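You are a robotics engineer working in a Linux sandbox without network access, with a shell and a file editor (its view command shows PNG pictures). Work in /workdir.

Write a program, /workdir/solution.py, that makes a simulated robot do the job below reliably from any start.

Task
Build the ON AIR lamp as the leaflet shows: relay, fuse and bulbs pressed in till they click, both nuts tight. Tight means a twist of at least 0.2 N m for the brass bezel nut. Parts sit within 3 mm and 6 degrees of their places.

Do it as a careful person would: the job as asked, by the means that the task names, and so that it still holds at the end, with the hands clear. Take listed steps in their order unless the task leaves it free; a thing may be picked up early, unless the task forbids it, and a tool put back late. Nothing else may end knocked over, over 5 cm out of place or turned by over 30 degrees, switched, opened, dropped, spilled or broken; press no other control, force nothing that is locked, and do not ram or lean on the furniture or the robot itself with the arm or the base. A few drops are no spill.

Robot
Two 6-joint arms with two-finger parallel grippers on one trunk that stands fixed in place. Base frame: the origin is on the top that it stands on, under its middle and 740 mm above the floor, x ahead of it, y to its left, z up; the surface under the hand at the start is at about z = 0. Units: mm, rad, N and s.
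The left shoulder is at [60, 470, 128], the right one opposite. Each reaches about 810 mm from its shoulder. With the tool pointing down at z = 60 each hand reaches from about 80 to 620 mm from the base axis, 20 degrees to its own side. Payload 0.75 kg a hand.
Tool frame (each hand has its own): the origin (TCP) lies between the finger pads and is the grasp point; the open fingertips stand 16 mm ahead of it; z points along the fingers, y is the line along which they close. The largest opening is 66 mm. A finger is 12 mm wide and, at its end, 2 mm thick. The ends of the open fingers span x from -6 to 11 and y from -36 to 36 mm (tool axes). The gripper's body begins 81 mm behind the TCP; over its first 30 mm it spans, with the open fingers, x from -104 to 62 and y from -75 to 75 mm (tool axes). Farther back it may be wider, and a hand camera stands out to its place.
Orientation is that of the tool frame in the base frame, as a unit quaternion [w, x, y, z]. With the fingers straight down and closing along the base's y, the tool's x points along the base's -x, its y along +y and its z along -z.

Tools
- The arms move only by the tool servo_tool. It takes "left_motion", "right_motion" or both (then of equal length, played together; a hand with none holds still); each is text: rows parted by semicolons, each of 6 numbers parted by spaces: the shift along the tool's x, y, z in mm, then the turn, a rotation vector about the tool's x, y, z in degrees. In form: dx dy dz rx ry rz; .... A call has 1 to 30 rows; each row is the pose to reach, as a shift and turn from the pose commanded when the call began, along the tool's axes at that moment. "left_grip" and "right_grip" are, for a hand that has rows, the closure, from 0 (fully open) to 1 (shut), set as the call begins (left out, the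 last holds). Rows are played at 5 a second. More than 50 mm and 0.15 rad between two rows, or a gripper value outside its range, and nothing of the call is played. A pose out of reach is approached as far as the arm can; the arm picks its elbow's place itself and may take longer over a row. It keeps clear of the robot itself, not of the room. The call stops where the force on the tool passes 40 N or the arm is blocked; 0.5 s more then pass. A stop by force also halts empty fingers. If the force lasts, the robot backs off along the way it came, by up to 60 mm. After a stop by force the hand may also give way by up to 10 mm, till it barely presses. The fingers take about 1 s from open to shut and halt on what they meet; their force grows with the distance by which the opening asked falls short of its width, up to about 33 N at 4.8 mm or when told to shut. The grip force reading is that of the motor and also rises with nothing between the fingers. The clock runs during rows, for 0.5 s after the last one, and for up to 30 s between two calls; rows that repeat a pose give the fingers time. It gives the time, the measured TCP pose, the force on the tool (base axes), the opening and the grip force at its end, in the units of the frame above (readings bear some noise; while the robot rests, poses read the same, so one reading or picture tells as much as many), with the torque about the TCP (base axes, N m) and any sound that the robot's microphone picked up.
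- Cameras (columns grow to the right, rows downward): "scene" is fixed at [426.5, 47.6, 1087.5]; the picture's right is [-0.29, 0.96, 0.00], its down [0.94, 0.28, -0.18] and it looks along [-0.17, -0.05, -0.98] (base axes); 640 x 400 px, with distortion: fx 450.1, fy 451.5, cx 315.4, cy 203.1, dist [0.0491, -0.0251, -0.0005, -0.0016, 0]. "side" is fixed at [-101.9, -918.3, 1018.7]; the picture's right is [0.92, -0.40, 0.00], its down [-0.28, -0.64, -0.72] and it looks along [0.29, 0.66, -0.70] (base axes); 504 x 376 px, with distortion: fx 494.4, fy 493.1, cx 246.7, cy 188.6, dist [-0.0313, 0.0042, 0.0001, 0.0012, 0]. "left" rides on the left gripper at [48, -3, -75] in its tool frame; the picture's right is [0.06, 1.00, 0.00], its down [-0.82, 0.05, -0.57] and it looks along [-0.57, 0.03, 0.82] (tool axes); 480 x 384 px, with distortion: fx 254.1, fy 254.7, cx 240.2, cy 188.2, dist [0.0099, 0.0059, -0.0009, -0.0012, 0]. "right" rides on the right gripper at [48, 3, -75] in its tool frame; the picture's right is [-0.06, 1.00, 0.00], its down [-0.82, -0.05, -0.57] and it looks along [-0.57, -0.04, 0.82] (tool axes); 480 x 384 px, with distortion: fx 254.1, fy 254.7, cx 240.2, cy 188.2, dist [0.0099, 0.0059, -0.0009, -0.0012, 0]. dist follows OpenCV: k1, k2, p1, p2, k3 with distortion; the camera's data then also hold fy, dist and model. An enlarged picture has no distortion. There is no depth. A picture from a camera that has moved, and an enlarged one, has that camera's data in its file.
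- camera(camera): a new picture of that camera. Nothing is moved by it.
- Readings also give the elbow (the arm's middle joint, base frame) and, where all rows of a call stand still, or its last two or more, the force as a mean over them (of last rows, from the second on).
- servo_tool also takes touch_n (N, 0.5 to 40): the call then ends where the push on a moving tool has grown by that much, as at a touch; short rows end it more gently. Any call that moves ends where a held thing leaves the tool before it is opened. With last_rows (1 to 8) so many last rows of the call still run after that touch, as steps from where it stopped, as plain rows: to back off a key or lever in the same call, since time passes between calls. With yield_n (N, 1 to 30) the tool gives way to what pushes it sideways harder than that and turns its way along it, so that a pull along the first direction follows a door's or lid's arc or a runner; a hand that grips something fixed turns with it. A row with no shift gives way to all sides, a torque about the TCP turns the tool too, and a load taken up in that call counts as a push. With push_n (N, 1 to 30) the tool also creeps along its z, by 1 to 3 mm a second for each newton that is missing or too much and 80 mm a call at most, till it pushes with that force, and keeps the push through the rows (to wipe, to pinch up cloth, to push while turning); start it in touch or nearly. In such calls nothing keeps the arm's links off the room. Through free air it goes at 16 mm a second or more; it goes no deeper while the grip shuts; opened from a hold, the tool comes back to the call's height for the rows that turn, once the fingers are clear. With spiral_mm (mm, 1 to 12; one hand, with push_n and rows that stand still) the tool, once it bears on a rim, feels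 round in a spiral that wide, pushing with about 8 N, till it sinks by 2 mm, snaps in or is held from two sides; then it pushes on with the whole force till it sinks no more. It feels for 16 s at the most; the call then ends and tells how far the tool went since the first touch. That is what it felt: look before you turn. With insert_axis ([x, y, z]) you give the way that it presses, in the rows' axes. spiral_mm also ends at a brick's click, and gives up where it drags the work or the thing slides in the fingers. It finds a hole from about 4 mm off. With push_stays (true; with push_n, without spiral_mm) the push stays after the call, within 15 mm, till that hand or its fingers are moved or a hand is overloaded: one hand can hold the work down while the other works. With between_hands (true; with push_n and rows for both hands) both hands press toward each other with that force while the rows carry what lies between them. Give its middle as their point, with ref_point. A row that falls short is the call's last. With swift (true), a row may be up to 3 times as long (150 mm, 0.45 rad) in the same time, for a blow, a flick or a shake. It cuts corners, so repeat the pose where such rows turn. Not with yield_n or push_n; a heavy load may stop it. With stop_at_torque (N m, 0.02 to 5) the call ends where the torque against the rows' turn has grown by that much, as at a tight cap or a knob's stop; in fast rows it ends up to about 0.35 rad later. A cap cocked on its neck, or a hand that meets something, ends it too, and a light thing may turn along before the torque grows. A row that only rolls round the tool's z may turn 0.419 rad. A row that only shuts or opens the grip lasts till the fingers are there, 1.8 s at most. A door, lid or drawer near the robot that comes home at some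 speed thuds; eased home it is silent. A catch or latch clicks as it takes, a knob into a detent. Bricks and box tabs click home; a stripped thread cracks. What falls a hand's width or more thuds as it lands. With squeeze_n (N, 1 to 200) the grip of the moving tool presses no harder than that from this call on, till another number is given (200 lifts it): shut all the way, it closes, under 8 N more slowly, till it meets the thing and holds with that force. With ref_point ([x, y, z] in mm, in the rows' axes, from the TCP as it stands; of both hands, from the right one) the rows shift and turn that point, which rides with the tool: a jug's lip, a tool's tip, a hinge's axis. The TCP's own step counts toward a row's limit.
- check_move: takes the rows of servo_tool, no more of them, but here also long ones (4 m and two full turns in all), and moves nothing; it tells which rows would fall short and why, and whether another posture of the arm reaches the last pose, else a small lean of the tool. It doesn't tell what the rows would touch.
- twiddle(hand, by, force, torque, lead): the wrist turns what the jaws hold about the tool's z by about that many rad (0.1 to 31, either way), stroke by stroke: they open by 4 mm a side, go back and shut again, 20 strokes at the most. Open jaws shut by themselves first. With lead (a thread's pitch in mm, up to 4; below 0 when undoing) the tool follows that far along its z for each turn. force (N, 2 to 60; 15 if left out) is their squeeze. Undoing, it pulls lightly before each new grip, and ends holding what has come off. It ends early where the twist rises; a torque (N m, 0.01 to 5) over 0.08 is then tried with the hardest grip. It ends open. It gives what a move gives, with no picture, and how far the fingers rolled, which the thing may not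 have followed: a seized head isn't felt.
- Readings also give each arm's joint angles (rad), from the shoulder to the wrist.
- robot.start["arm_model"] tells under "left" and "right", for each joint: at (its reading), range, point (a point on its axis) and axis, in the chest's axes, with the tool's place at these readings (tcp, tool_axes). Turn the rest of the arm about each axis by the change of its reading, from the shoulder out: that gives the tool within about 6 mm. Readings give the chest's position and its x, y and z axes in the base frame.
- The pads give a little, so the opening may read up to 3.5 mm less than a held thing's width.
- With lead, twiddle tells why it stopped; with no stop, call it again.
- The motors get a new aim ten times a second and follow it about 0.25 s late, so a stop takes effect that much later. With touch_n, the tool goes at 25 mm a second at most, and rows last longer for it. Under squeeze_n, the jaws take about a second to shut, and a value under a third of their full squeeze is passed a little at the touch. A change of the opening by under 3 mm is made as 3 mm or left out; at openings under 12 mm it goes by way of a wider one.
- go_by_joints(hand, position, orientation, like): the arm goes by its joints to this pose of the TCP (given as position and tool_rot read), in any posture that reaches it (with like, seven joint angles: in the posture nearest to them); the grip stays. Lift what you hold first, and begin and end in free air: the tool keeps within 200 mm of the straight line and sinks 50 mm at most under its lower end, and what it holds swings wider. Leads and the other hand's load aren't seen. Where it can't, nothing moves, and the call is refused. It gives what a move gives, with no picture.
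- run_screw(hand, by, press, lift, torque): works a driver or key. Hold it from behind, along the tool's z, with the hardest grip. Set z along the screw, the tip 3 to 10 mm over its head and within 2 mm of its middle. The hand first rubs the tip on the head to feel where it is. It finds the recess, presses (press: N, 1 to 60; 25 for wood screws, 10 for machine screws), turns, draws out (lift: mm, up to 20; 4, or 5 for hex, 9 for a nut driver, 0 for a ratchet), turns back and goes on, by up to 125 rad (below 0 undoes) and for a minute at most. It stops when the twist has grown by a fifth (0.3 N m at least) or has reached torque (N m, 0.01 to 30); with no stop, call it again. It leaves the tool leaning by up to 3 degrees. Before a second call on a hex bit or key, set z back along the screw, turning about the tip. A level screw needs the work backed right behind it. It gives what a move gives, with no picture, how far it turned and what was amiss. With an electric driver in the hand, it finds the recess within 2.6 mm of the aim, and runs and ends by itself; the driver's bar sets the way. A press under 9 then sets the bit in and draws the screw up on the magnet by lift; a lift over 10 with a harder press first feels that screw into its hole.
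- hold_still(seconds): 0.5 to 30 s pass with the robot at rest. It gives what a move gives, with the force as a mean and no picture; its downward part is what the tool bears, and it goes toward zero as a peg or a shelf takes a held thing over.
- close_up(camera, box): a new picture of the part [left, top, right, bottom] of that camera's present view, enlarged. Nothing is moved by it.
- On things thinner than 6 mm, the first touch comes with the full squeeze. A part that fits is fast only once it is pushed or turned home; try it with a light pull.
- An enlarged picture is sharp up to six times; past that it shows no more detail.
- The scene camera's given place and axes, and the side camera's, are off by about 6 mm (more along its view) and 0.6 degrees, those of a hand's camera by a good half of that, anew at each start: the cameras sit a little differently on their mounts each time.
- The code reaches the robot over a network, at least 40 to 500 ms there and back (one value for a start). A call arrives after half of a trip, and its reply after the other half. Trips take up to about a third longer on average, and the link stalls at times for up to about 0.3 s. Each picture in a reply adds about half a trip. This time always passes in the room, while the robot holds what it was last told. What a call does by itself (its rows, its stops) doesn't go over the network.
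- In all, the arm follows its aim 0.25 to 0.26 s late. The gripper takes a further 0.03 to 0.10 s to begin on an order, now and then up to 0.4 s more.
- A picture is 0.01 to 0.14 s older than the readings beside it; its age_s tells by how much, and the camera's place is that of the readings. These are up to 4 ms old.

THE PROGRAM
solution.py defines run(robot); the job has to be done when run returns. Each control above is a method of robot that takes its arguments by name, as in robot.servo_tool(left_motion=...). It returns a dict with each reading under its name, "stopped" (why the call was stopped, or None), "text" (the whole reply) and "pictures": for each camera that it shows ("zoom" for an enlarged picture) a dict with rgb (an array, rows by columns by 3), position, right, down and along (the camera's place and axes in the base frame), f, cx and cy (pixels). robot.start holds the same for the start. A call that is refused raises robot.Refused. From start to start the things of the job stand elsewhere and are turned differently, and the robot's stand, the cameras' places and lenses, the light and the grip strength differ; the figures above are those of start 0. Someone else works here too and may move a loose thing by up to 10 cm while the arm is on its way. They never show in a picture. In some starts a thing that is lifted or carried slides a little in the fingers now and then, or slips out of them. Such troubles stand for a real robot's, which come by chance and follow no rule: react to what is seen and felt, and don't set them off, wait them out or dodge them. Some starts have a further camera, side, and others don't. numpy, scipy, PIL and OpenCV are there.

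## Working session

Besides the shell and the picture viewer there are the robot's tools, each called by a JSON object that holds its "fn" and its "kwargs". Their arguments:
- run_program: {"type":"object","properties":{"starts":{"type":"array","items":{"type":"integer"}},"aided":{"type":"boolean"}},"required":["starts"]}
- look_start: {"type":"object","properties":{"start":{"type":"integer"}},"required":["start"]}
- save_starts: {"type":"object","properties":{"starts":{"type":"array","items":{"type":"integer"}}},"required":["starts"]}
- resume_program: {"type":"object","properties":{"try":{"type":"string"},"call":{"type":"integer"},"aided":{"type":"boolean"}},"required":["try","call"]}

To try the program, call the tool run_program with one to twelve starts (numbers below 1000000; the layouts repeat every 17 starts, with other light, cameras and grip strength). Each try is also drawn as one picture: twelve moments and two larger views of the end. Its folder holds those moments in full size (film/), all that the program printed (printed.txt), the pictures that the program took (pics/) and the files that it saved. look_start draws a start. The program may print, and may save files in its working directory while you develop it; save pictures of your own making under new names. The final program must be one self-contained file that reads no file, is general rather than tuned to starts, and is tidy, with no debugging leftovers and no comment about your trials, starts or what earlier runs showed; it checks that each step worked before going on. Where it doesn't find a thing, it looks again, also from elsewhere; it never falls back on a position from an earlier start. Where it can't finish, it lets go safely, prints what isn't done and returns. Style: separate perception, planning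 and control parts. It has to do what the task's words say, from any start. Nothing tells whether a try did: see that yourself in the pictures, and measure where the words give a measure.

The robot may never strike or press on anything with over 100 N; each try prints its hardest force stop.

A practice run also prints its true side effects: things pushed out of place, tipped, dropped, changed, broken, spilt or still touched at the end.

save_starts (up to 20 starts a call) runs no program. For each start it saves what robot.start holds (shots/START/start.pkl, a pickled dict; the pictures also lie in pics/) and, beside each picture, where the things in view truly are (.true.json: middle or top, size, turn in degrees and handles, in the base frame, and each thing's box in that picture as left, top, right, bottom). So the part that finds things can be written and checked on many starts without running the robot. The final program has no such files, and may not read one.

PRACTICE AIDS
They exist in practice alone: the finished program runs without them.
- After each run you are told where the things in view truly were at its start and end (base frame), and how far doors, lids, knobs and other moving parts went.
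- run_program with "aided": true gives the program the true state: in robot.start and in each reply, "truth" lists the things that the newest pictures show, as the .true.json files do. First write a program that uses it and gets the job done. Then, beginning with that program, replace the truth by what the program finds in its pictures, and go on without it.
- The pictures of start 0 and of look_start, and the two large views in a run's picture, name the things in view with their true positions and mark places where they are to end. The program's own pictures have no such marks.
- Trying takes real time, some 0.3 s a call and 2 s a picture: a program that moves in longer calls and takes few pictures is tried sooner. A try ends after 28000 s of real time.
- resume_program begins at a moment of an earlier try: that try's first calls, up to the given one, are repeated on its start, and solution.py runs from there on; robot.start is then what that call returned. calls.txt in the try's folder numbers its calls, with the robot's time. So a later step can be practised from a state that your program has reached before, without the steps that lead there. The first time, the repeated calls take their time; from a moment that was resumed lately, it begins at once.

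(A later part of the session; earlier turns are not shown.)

View /workdir/view/a.png

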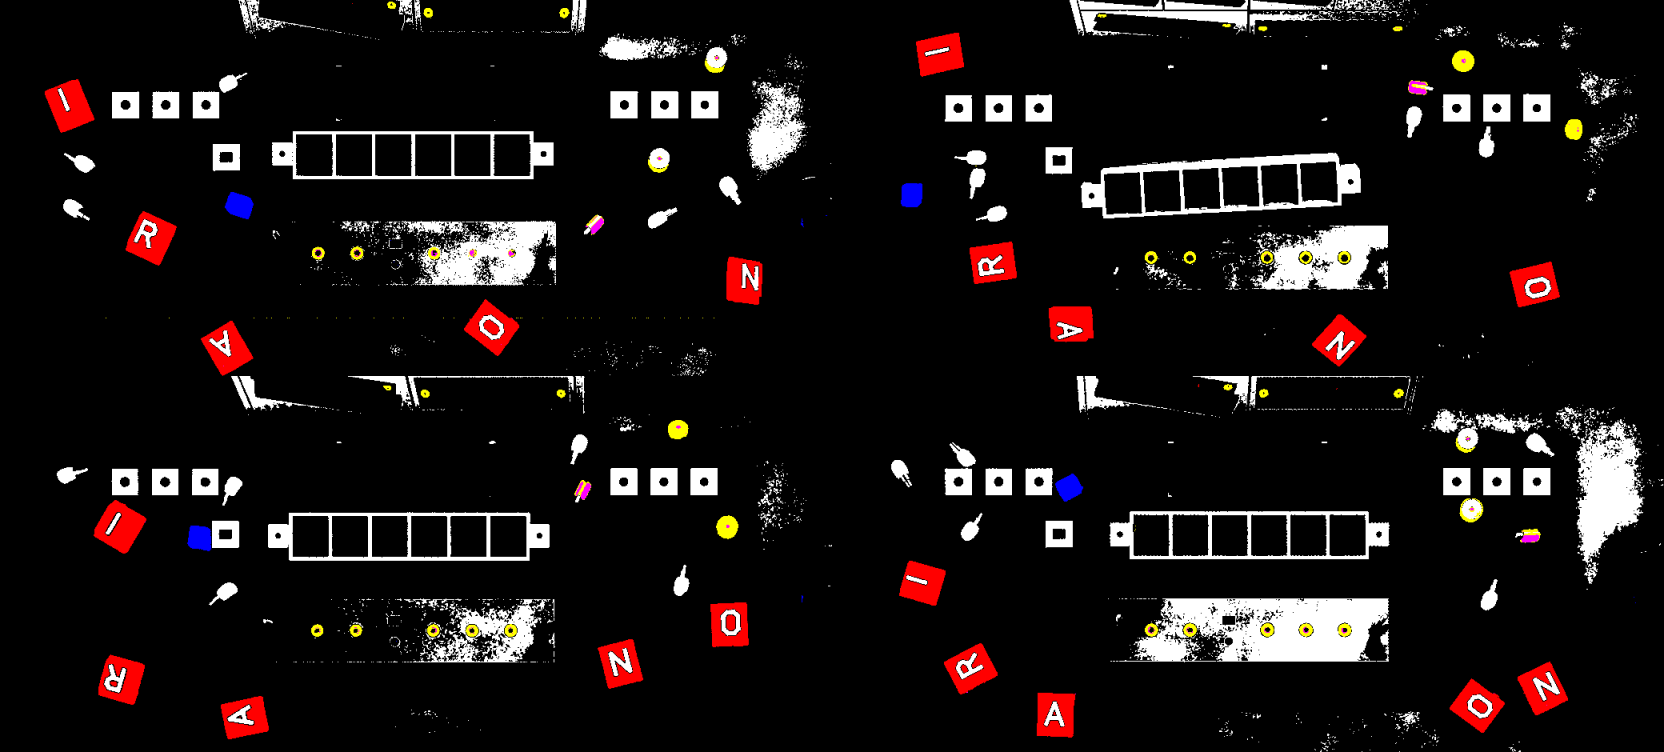

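```bash
cd /workdir; ls; ls src dev runs; wc -l src/*.py dev/*.py
```

```text
dev
pics
runs
shots
solution.py
src
start0
view
dev:
__pycache__
ba1.py
ba2.py
cal1.py
core.py
det1.py
dims.pkl
dl.py
exp.py
hand1.pkl
hand1.py
items_bulb.pkl
items_lens.pkl
kin1.py
layouts.pkl
mont.py
pl.py
plot.py
rect.py
surveys.pkl
sv.py
t1.py
t2.py
t3.py

runs:
002_start1
003_start11
004_start11
005_start1
005_start13
005_start4
005_start7
006_start1
006_start2
006_start6
007_start14
008_start14
009_start10
010_start10
011_start10
012_start11
012_start9
013_start11
014_start11
014_start9
015_start17
015_start20
015_start22
015_start25
015_start27
015_start29
015_start31
015_start32
015_start33

src:
a_geom.py
b_vision.py
c_kit.py
d_find.py
e_arm.py
f_motion.py
  158 src/a_geom.py
  185 src/b_vision.py
  134 src/c_kit.py
  293 src/d_find.py
  140 src/e_arm.py
  220 src/f_motion.py
   55 dev/ba1.py
   50 dev/ba2.py
   32 dev/cal1.py
   13 dev/core.py
   20 dev/det1.py
   40 dev/dl.py
   39 dev/exp.py
   25 dev/hand1.py
   52 dev/kin1.py
   15 dev/mont.py
   11 dev/pl.py
   10 dev/plot.py
   20 dev/rect.py
   27 dev/sv.py
   18 dev/t1.py
   14 dev/t2.py
   14 dev/t3.py
 1585 total
```

```bash
cd /workdir; cat src/a_geom.py src/b_vision.py
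```

```text
import itertools

import cv2
import numpy as np
from scipy.spatial import ConvexHull
from scipy.spatial.transform import Rotation

# ======================================================================================
# Geometry: poses are 4 x 4 matrices, lengths in mm, angles in degrees unless noted.
# ======================================================================================

UP = np.array([0.0, 0.0, 1.0])


def unit(v):
    return v / np.maximum(np.linalg.norm(v, axis=-1, keepdims=True), 1e-12)


def pose(position=(0, 0, 0), rotation=None):
    T = np.eye(4)
    T[:3, 3] = position
    if rotation is not None:
        T[:3, :3] = rotation
    return T


def shift(x=0.0, y=0.0, z=0.0):
    return pose((x, y, z))


def turn(x=0.0, y=0.0, z=0.0):
    """The pose that turns by a rotation vector."""
    return pose(rotation=Rotation.from_rotvec([x, y, z], degrees=True).as_matrix())


def from_vector(v):
    """Three shifts and a rotation vector as a pose."""
    return shift(*v[:3]) @ turn(*v[3:6])


def to_vector(T):
    return np.r_[T[:3, 3], Rotation.from_matrix(T[:3, :3]).as_rotvec(degrees=True)]


def inverse(T):
    return pose(-T[:3, :3].T @ T[:3, 3], T[:3, :3].T)


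def apply(T, points):
    return np.asarray(points, float) @ T[:3, :3].T + T[:3, 3]


def moved(T, v):
    """T shifted and turned about its own origin by a six-vector in the outer axes."""
    return pose(T[:3, 3] + v[:3], turn(*v[3:6])[:3, :3] @ T[:3, :3])


def difference(goal, T):
    """The six-vector with which moved() takes T to goal."""
    return np.r_[goal[:3, 3] - T[:3, 3], to_vector(goal @ inverse(T))[3:]]


def frame(position, z_axis, y_hint):
    """The pose with this z axis whose y axis is nearest to the hint."""
    z = unit(np.asarray(z_axis, float))
    x = unit(np.cross(y_hint, z))
    return pose(position, np.stack([x, np.cross(z, x), z], 1))


def angle_between(a, b):
    return float(np.degrees(np.arccos(np.clip(unit(a) @ unit(b), -1, 1))))


def heading(v):
    return float(np.degrees(np.arctan2(v[1], v[0])))


def wrapped(angle, period=360.0):
    return (angle + period / 2) % period - period / 2


def ring(radius, z, centre=(0, 0), sides=24):
    a = np.arange(sides) * 2 * np.pi / sides
    return np.stack([centre[0] + radius * np.cos(a), centre[1] + radius * np.sin(a), np.full(sides, z)], 1)


def rectangle(half_x, half_y, z, centre=(0, 0)):
    return np.array([[centre[0] + i * half_x, centre[1] + j * half_y, z]
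                     for i, j in ((1, 1), (-1, 1), (-1, -1), (1, -1))], float)


class Shape:
    """A rigid thing as convex solids and the edges that a camera can see on them."""

    def __init__(self):
        self.corners, self.planes, self._edges = [], [], []

    def solid(self, corners):
        corners = np.asarray(corners, float)
        self.corners.append(corners)
        self.planes.append(np.unique(ConvexHull(corners).equations.round(6), axis=0))
        return self

    def edge(self, a, b, normal_1, normal_2, smooth=False):
        """An edge between two faces; a smooth one shows only on the outline."""
        self._edges.append(np.r_[a, b, normal_1, normal_2, float(smooth)])
        return self

    def mark(self, outline, normal=UP):
        """A closed line on a face: the rim of a hole, or a print."""
        for a, b in zip(outline, np.roll(outline, -1, 0)):
            self.edge(a, b, normal, normal)
        return self

    def stack(self, outlines, smooth=False):
        """A convex solid through level outlines, listed from the bottom up."""
        self.solid(np.vstack(outlines))
        following = [np.roll(o, -1, 0) for o in outlines]
        sides = [unit(np.cross(following[k] - outlines[k], outlines[k + 1] - outlines[k]))
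                 for k in range(len(outlines) - 1)]
        faces = [np.tile(-UP, (len(outlines[0]), 1))] + sides + [np.tile(UP, (len(outlines[0]), 1))]
        for k, outline in enumerate(outlines):
            for i, corner in enumerate(outline):
                self.edge(corner, following[k][i], faces[k][i], faces[k + 1][i], 0 < k < len(sides))
                if k < len(sides):
                    self.edge(corner, outlines[k + 1][i], sides[k][i - 1], sides[k][i], smooth)
        return self

    def box(self, half_x, half_y, z0, z1, centre=(0, 0)):
        return self.stack([rectangle(half_x, half_y, z, centre) for z in (z0, z1)])

    def lathe(self, profile, centre=(0, 0), sides=24):
        """A solid of revolution through (radius, z) pairs."""
        return self.stack([ring(r, z, centre, sides) for r, z in profile], smooth=True)

    @property
    def edges(self):
        if isinstance(self._edges, list):
            self._edges = np.array(self._edges)
        return self._edges

    def hides(self, eye, points):
        """Which points lie behind this shape, seen from the eye (all in its own frame)."""
        hidden = np.zeros(len(points), bool)
        rays = points - eye
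        end = 1 - 0.4 / np.maximum(np.linalg.norm(rays, axis=1), 1e-6)
        for planes in self.planes:
            start = planes[:, :3] @ eye + planes[:, 3] + 0.03
            slope = rays @ planes[:, :3].T
            slope[np.abs(slope) < 1e-9] = 1e-9
            t = -start / slope
            enter = np.where(slope < 0, t, 0).max(1)
            hidden |= enter < np.minimum(np.where(slope > 0, t, 1).min(1), end)
        return hidden

    def clearance(self, points):
        """Lower bound of each point's distance from this shape; negative inside."""
        return np.min([(points @ p[:, :3].T + p[:, 3]).max(1) for p in self.planes], axis=0)


# ======================================================================================
# Perception, part 1: cameras and the fitting of shapes to the edges in their pictures.
# ======================================================================================

EDGE_FAINT, EDGE_STRONG = 0.12, 0.5


class View:
    """One picture with its lens and the camera's pose."""

    def __init__(self, picture, T=None):
        self.rgb = picture["rgb"]
        self.focal = np.array([picture["f"], picture.get("fy", picture["f"])], float)
        self.centre = np.array([picture["cx"], picture["cy"]], float)
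        self.dist = np.array(picture.get("dist", np.zeros(5)), float)
        axes = np.stack([picture["right"], picture["down"], picture["along"]], 1)
        self.given = pose(picture["position"], Rotation.from_matrix(axes).as_matrix())
        self.T = self.given if T is None else T
        self.size = np.array(self.rgb.shape[1::-1])
        self.tone = cv2.GaussianBlur(np.sqrt(self.rgb.astype(np.float32) + 4), (0, 0), 0.7)
        self.level, self.screens, self._maps = float(np.median(self.rgb[..., 1])), [], {}

    def pixels(self, local):
        """Pixels of points given in the camera's own frame."""
        x, y = (local[:, :2] / np.maximum(local[:, 2:], 1.0)).T
        k1, k2, p1, p2, k3 = self.dist
        r2 = x * x + y * y
        near = np.minimum(r2, 2.5)
        gain = 1 + near * (k1 + near * (k2 + near * k3))
        return self.centre + self.focal * np.stack([x * gain + 2 * p1 * x * y + p2 * (r2 + 2 * x * x),
                                                    y * gain + p1 * (r2 + 2 * y * y) + 2 * p2 * x * y], 1)

    def project(self, points):
        return self.pixels(apply(inverse(self.T), np.atleast_2d(points)))

    def contains(self, pixels, margin=0.0):
        return ((pixels >= margin) & (pixels <= self.size - 1 - margin)).all(-1)

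    def rays(self, pixels):
        K = np.array([[self.focal[0], 0, self.centre[0]], [0, self.focal[1], self.centre[1]], [0, 0, 1]])
        flat = cv2.undistortPoints(np.asarray(pixels, float).reshape(-1, 1, 2), K, self.dist).reshape(-1, 2)
        return unit(np.c_[flat, np.ones(len(flat))] @ self.T[:3, :3].T)

    def on_level(self, pixels, z):
        """The points at height z that these pixels show."""
        rays = self.rays(pixels)
        return self.T[:3, 3] + rays * ((z - self.T[2, 3]) / rays[:, 2])[:, None]

    def sample(self, pixels, image=None):
        image = self.tone if image is None else image
        pixels = np.asarray(pixels, np.float32)
        grid = pixels.reshape(-1, pixels.shape[-2], 2)
        values = cv2.remap(image, grid[..., 0], grid[..., 1], cv2.INTER_LINEAR, borderMode=cv2.BORDER_REPLICATE)
        return values.reshape(pixels.shape[:-1] + image.shape[2:])

    def edge_maps(self, blur):
        """Edge strength for each of eight edge directions."""
        blur = round(2 * blur) / 2
        if blur not in self._maps:
            gx, gy = (cv2.Sobel(self.tone, cv2.CV_32F, *d, ksize=3) / 8 for d in ((1, 0), (0, 1)))
            xx, xy, yy = (gx * gx).sum(2), (gx * gy).sum(2), (gy * gy).sum(2)
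            total = np.sqrt(xx + yy) + 1e-6
            strength = np.clip((total - EDGE_FAINT) / EDGE_STRONG, 0, 1)
            shares = [(c * c * xx + 2 * c * s * xy + s * s * yy) / total ** 2
                      for c, s, _ in ring(1, 0, sides=16)[:8]]
            self._maps[blur] = np.array([cv2.GaussianBlur((strength * (share ** 4 - 0.15)).astype(np.float32),
                                                          (0, 0), max(blur, 0.5)) for share in shares])
        return self._maps[blur]


class Trace:
    """Points along the edges of a shape that one view should show."""

    def __init__(self, view, shape, relative, screens=(), spacing=4.0):
        """relative is the shape's pose in the camera's frame; screens are (shape, pose) pairs in that frame."""
        edges, eye = shape.edges, inverse(relative)[:3, 3]
        sight = unit(eye - (edges[:, :3] + edges[:, 3:6]) / 2)
        front_1, front_2 = (sight * edges[:, 6:9]).sum(1), (sight * edges[:, 9:12]).sum(1)
        outline = front_1 * front_2 < 0
        index = np.flatnonzero(np.where(edges[:, 12] > 0, outline, np.maximum(front_1, front_2) > 0.05))
        a, b = (apply(relative, edges[index, k:k + 3]) for k in (0, 3))
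        length = np.linalg.norm(view.pixels(a) - view.pixels(b), axis=1) / spacing
        count = np.minimum(length + (index * 0.618) % 1, 150).astype(int)
        self.index = np.repeat(index, count)
        self.share = np.concatenate([(np.arange(n) + 0.5) / n for n in count] + [np.zeros(0)])[:, None]
        self.view, self.points = view, self.points_on(shape)
        local = apply(relative, self.points)
        keep = (local[:, 2] > 20) & view.contains(view.pixels(local), 3)
        keep[keep] = ~shape.hides(eye, self.points[keep])
        for screen, T in screens:
            to_screen = inverse(T)
            keep[keep] = ~screen.hides(to_screen[:3, 3], apply(to_screen, local[keep]))
        self.index, self.share, self.points = self.index[keep], self.share[keep], self.points[keep]
        self.outline = outline[self.index]
        self.pixels = view.pixels(local[keep])
        ahead = self.points + 0.2 * unit(edges[self.index, 3:6] - edges[self.index, :3])
        self.along = unit(view.pixels(apply(relative, ahead)) - self.pixels)
        self.normal = self.along[:, ::-1] * [1, -1]

    def __len__(self):
        return len(self.points)

    def points_on(self, shape):
        edges = shape.edges[self.index]
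        return edges[:, :3] + self.share * (edges[:, 3:6] - edges[:, :3])

    def measure(self, reach):
        """For each point, the offset in pixels to the likeliest picture edge, and that edge's weight."""
        step = 0.5 if reach < 8 else 1.0
        offsets = np.arange(-reach - 2 * step, reach + 2.5 * step, step)
        line = self.pixels[:, None] + offsets[None, :, None] * self.normal[:, None]
        profile = sum(self.view.sample(line + s * self.along[:, None]) for s in (-1.5, 0, 1.5)) / 3
        slope = np.linalg.norm(profile[:, 2:] - profile[:, :-2], axis=2) / (2 * step)
        before, middle, after = slope[:, :-2], slope[:, 1:-1], slope[:, 2:]
        offsets = offsets[2:-2]
        peak = (middle >= before) & (middle > after)
        merit = peak * middle / (middle + EDGE_STRONG) * np.exp(-0.5 * (offsets / (0.7 * reach)) ** 2)
        rows, best = np.arange(len(self)), merit.argmax(1)
        before, middle, after = before[rows, best], middle[rows, best], after[rows, best]
        fine = 0.5 * (before - after) / np.minimum(before - 2 * middle + after, -1e-6)
        weight = peak[rows, best] * np.clip((middle - EDGE_FAINT) / EDGE_STRONG, 0, 1)
        return offsets[best] + step * np.clip(fine, -0.5, 0.5), weight


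def best_slide(traces, maps, reach, stride):
    """The slide in pixels that lays the traces best on the picture's edges, and its score."""
    pixels = np.round(np.vstack([t.pixels for t in traces])).astype(int)
    normal = np.vstack([t.normal for t in traces])
    bins = np.round(np.arctan2(normal[:, 1], normal[:, 0]) / (np.pi / 8)).astype(int) % 8
    reach = int(np.ceil(reach / stride)) * stride
    if not len(pixels):
        return np.zeros(2), 0.0
    low, high = pixels.min(0) - reach, pixels.max(0) + reach + 1
    size, inner = np.array(maps.shape[:0:-1]), np.maximum(low, 0)
    padded = np.pad(maps[:, inner[1]:high[1], inner[0]:high[0]],
                    [(0, 0)] + [(inner[k] - low[k], max(high[k] - size[k], 0)) for k in (1, 0)])
    score = np.zeros((2 * reach // stride + 1,) * 2, np.float32)
    for (u, v), k in zip(pixels - pixels.min(0), bins):
        score += padded[k, v:v + 2 * reach + 1:stride, u:u + 2 * reach + 1:stride]
    row, column = np.unravel_index(score.argmax(), score.shape)
    return np.array([column, row]) * stride - reach, float(score.max()) / len(pixels)


class Fit:
    """The result of fit_edges: the unknowns, their covariance and how well the edges agree."""

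    def __init__(self, x, covariance, support, count):
        self.x, self.covariance, self.support, self.count = x, covariance, support, count


def fit_edges(layout, spread, reaches, start=None, spacing=4.0):
    """Finds the unknowns x that lay shapes on picture edges.

    layout(x) lists (view, shape, its pose in that camera, screens); x is expected at 0 +- spread.
    reaches are the search widths in pixels, from the first round to the last.
    """
    spread = np.asarray(spread, float)
    x = np.zeros(len(spread)) if start is None else np.array(start, float)
    prior = np.diag(spread ** -2.0)
    normal_matrix, support, count = prior, 0.0, 0
    for reach in reaches:
        entries = layout(x)
        traces = [Trace(*entry, spacing=spacing) for entry in entries]
        used = [k for k, trace in enumerate(traces) if len(trace)]
        count = sum(len(trace) for trace in traces)
        if count < 12:
            return Fit(x, np.diag(spread ** 2), 0.0, count)
        offset, weight = (np.concatenate(part) for part in zip(*(traces[k].measure(reach) for k in used)))
        columns = []
        for nudge in np.eye(len(x)) * 0.01:
            nudged = layout(x + nudge)
            columns.append(np.concatenate([
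                ((traces[k].view.pixels(apply(nudged[k][2], traces[k].points_on(nudged[k][1])))
                  - traces[k].pixels) * traces[k].normal).sum(1) for k in used]) / 0.01)
        J, step = np.stack(columns, 1), np.zeros(len(x))
        for scale in (0.6, 0.4, 0.25, 0.25):
            width = max(scale * reach, 0.6)
            trust = weight / (1 + ((offset - J @ step) / width) ** 2) ** 2 / (3 * width) ** 2
            normal_matrix = J.T @ (J * trust[:, None]) + prior
            step = np.linalg.solve(normal_matrix, J.T @ (trust * offset) - prior @ x)
        x = x + step
        support = float(np.mean((weight > 0.15) & (np.abs(offset - J @ step) < max(0.55 * reach, 1.2))))
    return Fit(x, np.linalg.inv(normal_matrix), support, count)
```

```bash
cd /workdir; cat src/c_kit.py src/d_find.py
```

```text
# ======================================================================================
# The kit. The world frame lies on the table under the middle of the lamp's base: x points
# away from the reader of the letters, y along the lamp toward the O, z up.
# ======================================================================================

MAT_TOP, BASE_TOP, STUD_TOP, HOLDER_TOP = 10.0, 26.0, 92.0, 24.0
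MAT_CENTRE, MAT_HALF = (85.0, 0.0), (160.0, 400.0)
STUDS = (158.0, -158.0)
CELLS = (120.0, 72.0, 24.0, -24.0, -72.0, -120.0)
LETTER_CELLS = {"O": 120.0, "N": 72.0, "A": -24.0, "I": -72.0, "R": -120.0}
RELAY_SOCKET, FUSE_SOCKET = (12.0, 24.0), (-14.0, 24.0)
HOLDERS = [(185.0, side * y) for side in (1, -1) for y in (260.0, 310.0, 360.0)]
RELAY_HOLDER = (120.0, 235.0)
RAILS = ((203.0, 96.0), (203.0, -96.0))


def make_board():
    """Everything that is fixed: the mat, the lamp's base with its studs, the holders and the rails."""
    board = Shape().mark(rectangle(*MAT_HALF, MAT_TOP, MAT_CENTRE)).box(40, 175, MAT_TOP, BASE_TOP)
    for y in LETTER_CELLS.values():
        board.mark(ring(8.1, BASE_TOP + 0.1, (0, y))).mark(ring(4.95, BASE_TOP + 0.1, (0, y)))
    board.mark(ring(4.5, BASE_TOP, FUSE_SOCKET)).mark(rectangle(5.2, 7.2, BASE_TOP, RELAY_SOCKET))
    for y in STUDS:
        board.lathe([(2.8, BASE_TOP), (2.9, STUD_TOP - 1), (2.0, STUD_TOP)], (0, y), sides=12)
    for centre in HOLDERS:
        board.box(17, 17, MAT_TOP, HOLDER_TOP, centre).mark(ring(5.6, HOLDER_TOP, centre))
    board.box(17, 17, MAT_TOP, HOLDER_TOP, RELAY_HOLDER)
    for centre in RAILS:
        board.solid(np.vstack([rectangle(35, 4, z, centre) for z in (MAT_TOP, MAT_TOP + 8)]))
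    return board


def make_grid():
    grid = Shape().box(29, 146, 0, 40)
    for y in CELLS:
        grid.mark(rectangle(25, 22, 40, (0, y)))
    for y in STUDS:
        grid.box(14, 12, 0, 43, (0, y)).mark(ring(3.65, 43, (0, y)))
    return grid


def make_bezel():
    bezel = Shape().box(29, 172, 0, 8)
    for y in LETTER_CELLS.values():
        bezel.mark(rectangle(22.4, 20.4, 8, (0, y)))
    for y in STUDS:
        bezel.mark(ring(3.7, 8, (0, y)))
    return bezel


# The letters as strokes through (up, right) points on the lens's face.
STROKES = {
    "O": [[(13, -3.9), (13, 3.9), (7.8, 9.1), (-7.8, 9.1), (-13, 3.9), (-13, -3.9), (-7.8, -9.1), (7.8, -9.1),
           (13, -3.9)]],
    "N": [[(-13, -9.1), (13, -9.1), (-13, 9.1), (13, 9.1)]],
    "A": [[(-12.6, -10.2), (13, 0), (-12.6, 10.2)], [(-4.7, -6), (-4.7, 6)]],
    "I": [[(13, 0), (-13, 0)]],
    "R": [[(-13, -7.7), (13, -7.7), (13, 3.9), (9.1, 8.6), (3.4, 8.6), (-0.4, 3.9), (-0.4, -7.7)],
          [(-0.4, 1.5), (-13, 9.1)]]}
FACE_SCALE, FACE_HALF = 10, 17
FLANGE_BOTTOM, FLANGE_TOP, LENS_TOP = 7.0, 9.4, 21.0


def letter_mask(letter):
    """The letter as a picture; rows run along the lens's x, columns along its y."""
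    mask = np.zeros((2 * FACE_HALF * FACE_SCALE + 1,) * 2, np.uint8)
    for stroke in STROKES[letter]:
        points = np.array(stroke, float) * (1, -1)
            along = unit(b - a)
            across = 2.35 * along[::-1] * (1, -1)
            a, b = a - 2.1 * along, b + 2.1 * along
            corners = (np.array([a + across, b + across, b - across, a - across]) + FACE_HALF) * FACE_SCALE
            cv2.fillConvexPoly(mask, np.round(corners[:, ::-1]).astype(np.int32), 1)
    return mask


def make_lens(letter=None):
    lens = Shape().box(24, 21, 0, FLANGE_BOTTOM).box(27.5, 23.5, FLANGE_BOTTOM, FLANGE_TOP)
    lens.box(20.8, 18.8, FLANGE_TOP, LENS_TOP)
    if letter:
        for contour in cv2.findContours(letter_mask(letter), cv2.RETR_LIST, cv2.CHAIN_APPROX_NONE)[0]:
            outline = cv2.approxPolyDP(contour, 5, True)[:, 0, ::-1] / FACE_SCALE - FACE_HALF
            lens.mark(np.c_[outline, np.full(len(outline), LENS_TOP + 0.4)])
    return lens


def make_bulb():
    bulb = Shape().lathe([(4.6, 0), (4.6, 8)]).lathe([(7, 8), (7, 16)])
    return bulb.lathe([(7, 16), (9.05, 21.1), (9.05, 31), (7.3, 35.5), (3.6, 38.1), (0.5, 38.7)])


def make_fuse():
    return Shape().lathe([(3.5, 0), (4.25, 0.8), (4.25, 8.7)]).lathe([(7.05, 8.7), (7.05, 27.7), (6, 28.8)])


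def make_relay():
    return Shape().box(4.5, 6.9, 0, 9).box(8.3, 10.8, 9, 34.8)


def make_nut():
    return Shape().lathe([(8, 0), (8, 4)]).lathe([(12.6, 4), (12.6, 13)]).mark(ring(3.25, 13))


class Kind:
    """A kind of part. Its frame lies at the end that goes in first, with z up when it is fitted."""

    def __init__(self, name, shape, count, middle, colours=(), rests=(), period=360.0):
        """middle is the height of its body's middle; rests are (turn, height of that middle) as it may lie."""
        self.name, self.shape, self.count, self.middle = name, shape, count, middle
        self.colours, self.rests, self.period = colours, rests, period


BOARD = Kind("board", make_board(), 1, 20.0)
GRID = Kind("grid", make_grid(), 1, 20.0, period=180.0)
BEZEL = Kind("bezel", make_bezel(), 1, 4.0)
BULB = Kind("bulb", make_bulb(), 5, 26.5, ("white",), [(turn(y=90), 9), (turn(), 28)], 0.0)
FUSE = Kind("fuse", make_fuse(), 1, 19.0, ("orange",), [(turn(y=90), 7), (turn(), 19), (turn(y=180), 10)], 0.0)
RELAY = Kind("relay", make_relay(), 1, 22.0, ("blue",),
             [(turn(y=90), 8.5), (turn(x=90), 11), (turn(), 22), (turn(y=180), 13)], 180.0)
NUT = Kind("nut", make_nut(), 2, 8.5, ("brass", "white"),
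           [(turn(), 8.5), (turn(y=180), 4.5), (turn(y=70), 10), (turn(y=35), 8)], 0.0)
LENS = Kind("lens", make_lens(), 5, 15.0, ("red",), [(turn(), 15)], 180.0)
LETTERED = {letter: make_lens(letter) for letter in STROKES}
LETTER_MASKS = {letter: letter_mask(letter) for letter in STROKES}


def ground(point):
    """The height of the table, the mat or the lamp's base under a point."""
    if abs(point[0]) < 40 and abs(point[1]) < 175:
        return BASE_TOP
    return MAT_TOP if (np.abs(np.asarray(point[:2]) - MAT_CENTRE) < MAT_HALF).all() else 0.0


# ======================================================================================
# Perception, part 2: finding the board and the parts.
# ======================================================================================

class Thing:
    """One part, or the board, at a pose in the world."""

    def __init__(self, kind, T, letter=None):
        self.kind, self.T, self.letter, self.fitted = kind, T, letter, False

    def __str__(self):
        return f"{self.kind.name} {self.letter}" if self.letter else self.kind.name

    @property
    def shape(self):
        return LETTERED[self.letter] if self.letter else self.kind.shape

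    @property
    def middle(self):
        return self.T[:3, 3] + self.kind.middle * self.T[:3, 2]

    def at(self, T):
        return Thing(self.kind, T, self.letter)


def entries(view, camera, things, screens=()):
    """The layout for fit_edges of some things in one view; they hide each other, and screens hide them."""
    to_camera = inverse(camera)
    placed = [(thing.shape, to_camera @ thing.T) for thing in list(things) + list(screens)]
    return [(view, shape, T, placed[:k] + placed[k + 1:]) for k, (shape, T) in enumerate(placed[:len(things)])]


def find_board(view, things):
    """The world's pose in the robot's base frame, roughly, from a whole picture of the fixed camera."""
    maps, best = view.edge_maps(1.0), (-1.0, None)
    middle = view.on_level([view.size / 2], MAT_TOP)[0]
    for yaw in range(-12, 13, 2):
        guess = shift(300, np.clip(middle[1], -80, 80)) @ turn(z=yaw) @ shift(-40, 0, 0)
        for reach in (80, 8):
            traces = [Trace(*entry, spacing=3) for entry in entries(view, inverse(guess) @ view.given, things)]
            slide, score = best_slide(traces, maps, reach, 2 if reach > 8 else 1)
            pixel = view.project(guess[:3, 3] + 20 * UP)
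            guess = shift(*(view.on_level(pixel + slide, 20) - view.on_level(pixel, 20))[0]) @ guess
        best = max(best, (score, guess), key=lambda pair: pair[0])
    return best[1]


def fit_camera(views, camera, things, screens, spread, reaches, pivot=None):
    """The camera's pose that lays these things on the pictures' edges, and the fit."""
    pivot = camera if pivot is None else shift(*pivot)

    def placed(x):
        return moved(pivot, x) @ inverse(pivot) @ camera
    fit = fit_edges(lambda x: [entry for view in views for entry in entries(view, placed(x), things, screens)],
                    spread, reaches, spacing=6)
    return placed(fit.x), fit


def locate_hand_camera(view, doubt, things, screens):
    """Fits the pose of a hand's camera, starting from view.T, which is that far off (mm, degrees)."""
    reach, camera = 3 * np.hypot(doubt[0] / 200, np.radians(doubt[1])) * view.focal[0], view.T
    spread = np.repeat([2 * doubt[0] + 1, 2 * doubt[1] + 0.3], 3)
    if reach < 5:
        return fit_camera([view], camera, things, screens(camera), spread, (5, 3, 2, 2))
    maps, starts = view.edge_maps(2.0), []
    for roll in np.arange(-2, 3) * doubt[1] if doubt[1] > 0.7 else [0]:
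        rolled = camera @ turn(z=roll)
        traces = [Trace(*entry, spacing=6) for entry in entries(view, rolled, things, screens(rolled))]
        slide, score = best_slide(traces, maps, min(reach, 60), 2)
        starts.append((score, rolled @ turn(*np.degrees([slide[1], -slide[0]] / view.focal), 0)))
    starts.sort(key=lambda pair: -pair[0])
    return max((fit_camera([view], start, things, screens(start), spread, (12, 9, 7, 5, 4, 3, 2, 2))
                for _, start in starts[:2]), key=lambda found: found[1].support)


def tile_boxes(view, points, zoom):
    """Boxes of the picture whose enlargements together show these points."""
    pixels, size = view.project(points), view.size / zoom
    pixels, boxes = pixels[view.contains(pixels, 2)], []
    while len(pixels):
        corner = pixels[pixels[:, 1].argmin()]
        options = [np.clip(corner - size * (share, 0.08), 0, view.size - size) for share in np.arange(0.08, 1, 0.12)]
        covers = [(np.abs(pixels - option - size / 2) < size * 0.44).all(1) | (pixels == corner).all(1)
                  for option in options]
        best = int(np.argmax([cover.sum() for cover in covers]))
        boxes.append(np.r_[options[best], options[best] + size])
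        pixels = pixels[~covers[best]]
    return boxes


def zoom_box(view, points, margin=1.3, most=6.0):
    """The box of the picture that holds these points."""
    pixels = view.project(points)
    low, high = pixels.min(0), pixels.max(0)
    size = view.size * np.clip(margin * ((high - low) / view.size).max(), 1 / most, 1)
    corner = np.clip((low + high - size) / 2, 0, view.size - size)
    return np.r_[corner, corner + size]


class Plan:
    """The table seen from straight above, pieced together from views; one pixel is one millimetre."""

    def __init__(self, views, low, high, z=18.0):
        self.views, self.low, self.z = views, np.array(low, float), z
        grid = np.stack(np.meshgrid(np.arange(low[0], high[0]), np.arange(low[1], high[1]), [z], indexing="ij"), -1)
        points, shape = grid.reshape(-1, 3), grid.shape[:2]
        self.rgb, self.source = np.zeros(shape + (3,), np.uint8), np.full(shape, -1)
        inset = np.zeros(shape)
        for k, view in enumerate(views):
            pixels = view.project(points).reshape(shape + (2,))
            depth = np.minimum(pixels, view.size - 1 - pixels).min(-1)
            better = depth > inset
            self.rgb[better] = view.sample(pixels, view.rgb)[better]
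            self.source[better], inset[better] = k, depth[better]
        self.level = float(np.median(self.rgb[self.source >= 0][:, 1])) if (self.source >= 0).any() else 1.0

    def spots(self, kind):
        """Places that have a kind's colour, the likeliest first, each with the view that shows it."""
        found = []
        for colour in kind.colours:
            mask = coloured(self.rgb, colour, self.level).astype(np.uint8)
            if kind in (NUT, LENS):
                mask = without_holes(mask, 900 if kind is LENS else 90)
            depth = cv2.GaussianBlur(cv2.distanceTransform(mask, cv2.DIST_L2, 5), (0, 0), 1.5)
            least, most = {LENS: (12, 60), NUT: (2.2 if colour == "brass" else 8, 15)}.get(kind, (3.5, 14))
            merit = depth
            if colour == "white":
                merit = cv2.GaussianBlur(self.rgb.min(2) * mask.astype(np.float32), (0, 0), 4) / 255
            peaks = (merit >= cv2.dilate(merit, np.ones((15, 15)))) & (depth > least) & (depth < most)
            found += [(merit[i, j], np.r_[self.low + (i, j), self.z], self.views[self.source[i, j]])
                      for i, j in np.argwhere(peaks)]
        return [spot[1:] for spot in sorted(found, key=lambda spot: -spot[0])]


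def without_holes(mask, largest):
    count, labels, stats, _ = cv2.connectedComponentsWithStats(1 - mask, connectivity=4)
    return mask | (stats[:, cv2.CC_STAT_AREA] < largest)[labels].astype(np.uint8)


def coloured(rgb, colour, level):
    """Which pixels have this colour; level is the brightness of the ground in that picture."""
    r, g, b = np.moveaxis(rgb.astype(np.float32) + 3, -1, 0)
    return {"red": lambda: (r > 2.1 * g) & (r > 2.0 * b) & (g < 1.45 * b),
            "orange": lambda: (r > 1.35 * g) & (g > 1.35 * b) & (r > 2.2 * b),
            "brass": lambda: (r > 0.9 * g) & (r < 1.65 * g) & (g > 1.4 * b),
            "blue": lambda: (b > 1.6 * r) & (b > 1.3 * g),
            "white": lambda: np.minimum(np.minimum(r, g), 1.1 * b) > min(1.3 * level, 215)}[colour]()


def colour_share(thing, view, screens=()):
    """How much of a part's body shows its colour in this view."""
    corners = thing.shape.corners[-1]
    middle = corners.mean(0)
    inside = np.vstack([middle + share * (corners - middle) for share in (0.5, 0.65, 0.8)])
    points = apply(thing.T, inside)
    pixels = view.project(points)
    keep = view.contains(pixels)
    for screen in screens:
        to_screen = inverse(screen.T)
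        keep &= ~screen.shape.hides(apply(to_screen, view.T[:3, 3]), apply(to_screen, points))
    if keep.sum() < 4:
        return 0.0
    rgb = view.sample(pixels[keep][None], view.rgb)[0]
    return float(np.any([coloured(rgb, colour, view.level) for colour in thing.kind.colours], 0).mean())


def near(things, point, distance=70.0):
    """The things that may reach to within about this distance of a point."""
    return [thing for thing in things
            if thing.shape.clearance(apply(inverse(thing.T), [point]))[0] < distance]


def fit_thing(thing, views, screens, doubt, slide=False):
    """The part as the views show it, starting from a pose that is this far off (mm, mm in height, degrees)."""
    pivot = thing.T @ shift(z=thing.kind.middle)
    scale = views[0].focal[0] / np.linalg.norm(pivot[:3, 3] - views[0].T[:3, 3])

    def placed(x):
        return thing.at(moved(pivot, x) @ shift(z=-thing.kind.middle))

    def layout(x):
        return [entries(view, view.T, [placed(x)], view.screens + screens)[0] for view in views]
    start = np.zeros(6)
    if slide:
        trace = Trace(*layout(start)[0])
        if len(trace):
            pixel, view = views[0].project(pivot[:3, 3]), views[0]
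            offset = best_slide([trace], view.edge_maps(min(0.7 * scale, 2.5)), 2 * doubt[0] * scale, 1 + (scale > 2))[0]
            start[:3] = unit(view.rays(pixel + offset))[0] * np.linalg.norm(pivot[:3, 3] - view.T[:3, 3]) \
                + view.T[:3, 3] - pivot[:3, 3]
    last = max(2.0, 0.7 * scale)
    reaches = np.geomspace(max(min(doubt[0] + 0.12 * doubt[2], 4.0) * scale, 1.5 * last), last, 6)
    fit = fit_edges(layout, [doubt[0], doubt[0], doubt[1], *[doubt[2]] * 3], reaches, start, max(2.5, scale))
    return placed(fit.x), fit


def read_letter(lens, view):
    """The lens with its letter, turned so that the letter's top points along its x; and how well that matches."""
    steps = np.arange(-FACE_HALF, FACE_HALF + 0.1, 1.0)
    face = np.stack(np.meshgrid(steps, steps, [LENS_TOP], indexing="ij"), -1).reshape(-1, 3)
    options = []
    for quarter in range(4):
        T = lens.T @ turn(z=90 * quarter)
        white = view.sample(view.project(apply(T, face))[None], view.rgb)[0][:, 1].astype(float)
        for letter, mask in LETTER_MASKS.items():
            print_ = cv2.blur(mask.astype(np.float32), (25, 25))[::FACE_SCALE, ::FACE_SCALE].ravel()
            options.append((float(np.corrcoef(white + 1e-6 * print_, print_)[0, 1]), Thing(LENS, T, letter)))
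    match, lens = max(options, key=lambda option: option[0])
    return lens, match


def recognise(kind, point, view, others):
    """The part of this kind that best explains a coloured spot, and a score from 0 to 1."""
    screens, ray = near(others, point), view.project(point)
    scale = view.focal[0] / np.linalg.norm(point - view.T[:3, 3])
    maps, starts = view.edge_maps(min(0.9 * scale, 2.5)), []
    for rest, height in kind.rests:
        middle = view.on_level(ray, ground(point) + height)[0]
        upright = abs(rest[2, 2]) > 0.99
        options = []
        for yaw in np.arange(0, max(kind.period, 1) if upright else 360, 12.0):
            thing = Thing(kind, shift(*middle) @ turn(z=yaw) @ rest @ shift(z=-kind.middle))
            trace = Trace(*entries(view, view.T, [thing], view.screens)[0], spacing=max(2.5, scale))
            if len(trace) > 10:
                slide, score = best_slide([trace], maps, 5 * scale, 1 + (scale > 2))
                options.append((score, thing.at(shift(*(view.on_level(ray + slide, middle[2])[0] - middle)) @ thing.T)))
        starts += [thing for _, thing in sorted(options, key=lambda option: -option[0])[:3]]
    best = (None, 0.0)
    for start in starts:
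        thing, fit = fit_thing(start, [view], screens, (2.0, 2.5, 12.0))
        match = 1.0
        if kind is LENS:
            thing, match = read_letter(thing, view)
            thing, fit = fit_thing(thing, [view], screens, (1.5, 2.5, 8.0))
            thing, match = read_letter(thing, view)
        share = colour_share(thing, view, view.screens + screens)
        length = fit.count * max(2.5, scale) / scale
        score = fit.support * min(share / (0.35 if kind is LENS else 0.75), 1) * min(match / 0.8, 1) * length / (length + 12)
        if score > best[1]:
            best = (thing, score)
    return best


def find_parts(plan, known, wanted, least=0.5):
    """The loose parts in a plan; wanted gives for each kind how many are missing among the known things."""
    found = []
    for kind in (LENS, RELAY, FUSE, NUT, BULB):
        options, tried = [], []
        for point, view in plan.spots(kind):
            if sum(score > least + 0.12 for _, score in options) >= wanted[kind] or len(tried) > 24:
                break
            taken = [thing for thing in known + found + [thing for thing, score in options if score > least]
                     if thing.kind is not BOARD]
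            if any(np.linalg.norm(point - other) < 6 for other in tried) or any(
                    thing.shape.hides(apply(inverse(thing.T), view.T[:3, 3]),
                                      apply(inverse(thing.T), view.on_level(view.project(point), -5)))[0]
                    for thing in taken):
                continue
            tried.append(point)
            options.append(recognise(kind, point, view, known + found))
            if DEBUG: print("   spot", kind.name, point.round(), round(options[-1][1], 2))  # DEV
        chosen = []
        for thing, score in sorted(options, key=lambda option: -option[1]):
            if score > least and len(chosen) < wanted[kind] and not any(
                    np.linalg.norm(thing.middle - other.middle) < 12 or thing.letter and thing.letter == other.letter
                    for other in chosen + found + [other for other in known if other.kind.colours]):
                thing.score = score  # DEV
                chosen.append(thing)
        found += chosen
    return found


def find_frame(thing, whole, tiles, screens):
    """The grid or the bezel, looked for where it was and then all around; and the fit's support."""
    def refined(start):
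        shown = [view for view in tiles if view.contains(view.project(apply(start.T, start.shape.corners[0]))).any()]
        return fit_thing(start, shown or [whole], screens, (4.0, 4.0, 2.0))
    found, fit = refined(thing)
    if fit.support < 0.8:
        maps, starts = whole.edge_maps(1.0), []
        scale = whole.focal[0] / np.linalg.norm(thing.middle - whole.T[:3, 3])
        for yaw in np.arange(-45, 46, 1.5):
            start = thing.at(shift(*thing.T[:3, 3]) @ turn(z=heading(thing.T[:3, 0]) + yaw))
            slide, score = best_slide([Trace(*entries(whole, whole.T, [start])[0], spacing=3)], maps, 130 * scale, 1)
            pixel, z = whole.project(start.middle), start.middle[2]
            starts.append((score, start.at(shift(*(whole.on_level(pixel + slide, z)[0] - start.middle)) @ start.T)))
        starts = [start for _, start in sorted(starts, key=lambda pair: -pair[0])[:3]]
        starts += [start.at(start.T @ turn(z=180)) for start in starts if start.kind.period > 180]
        found, fit = max([(found, fit)] + [refined(start) for start in starts], key=lambda pair: pair[1].support)
    return found, fit.support
DEBUG = False  # DEV
```

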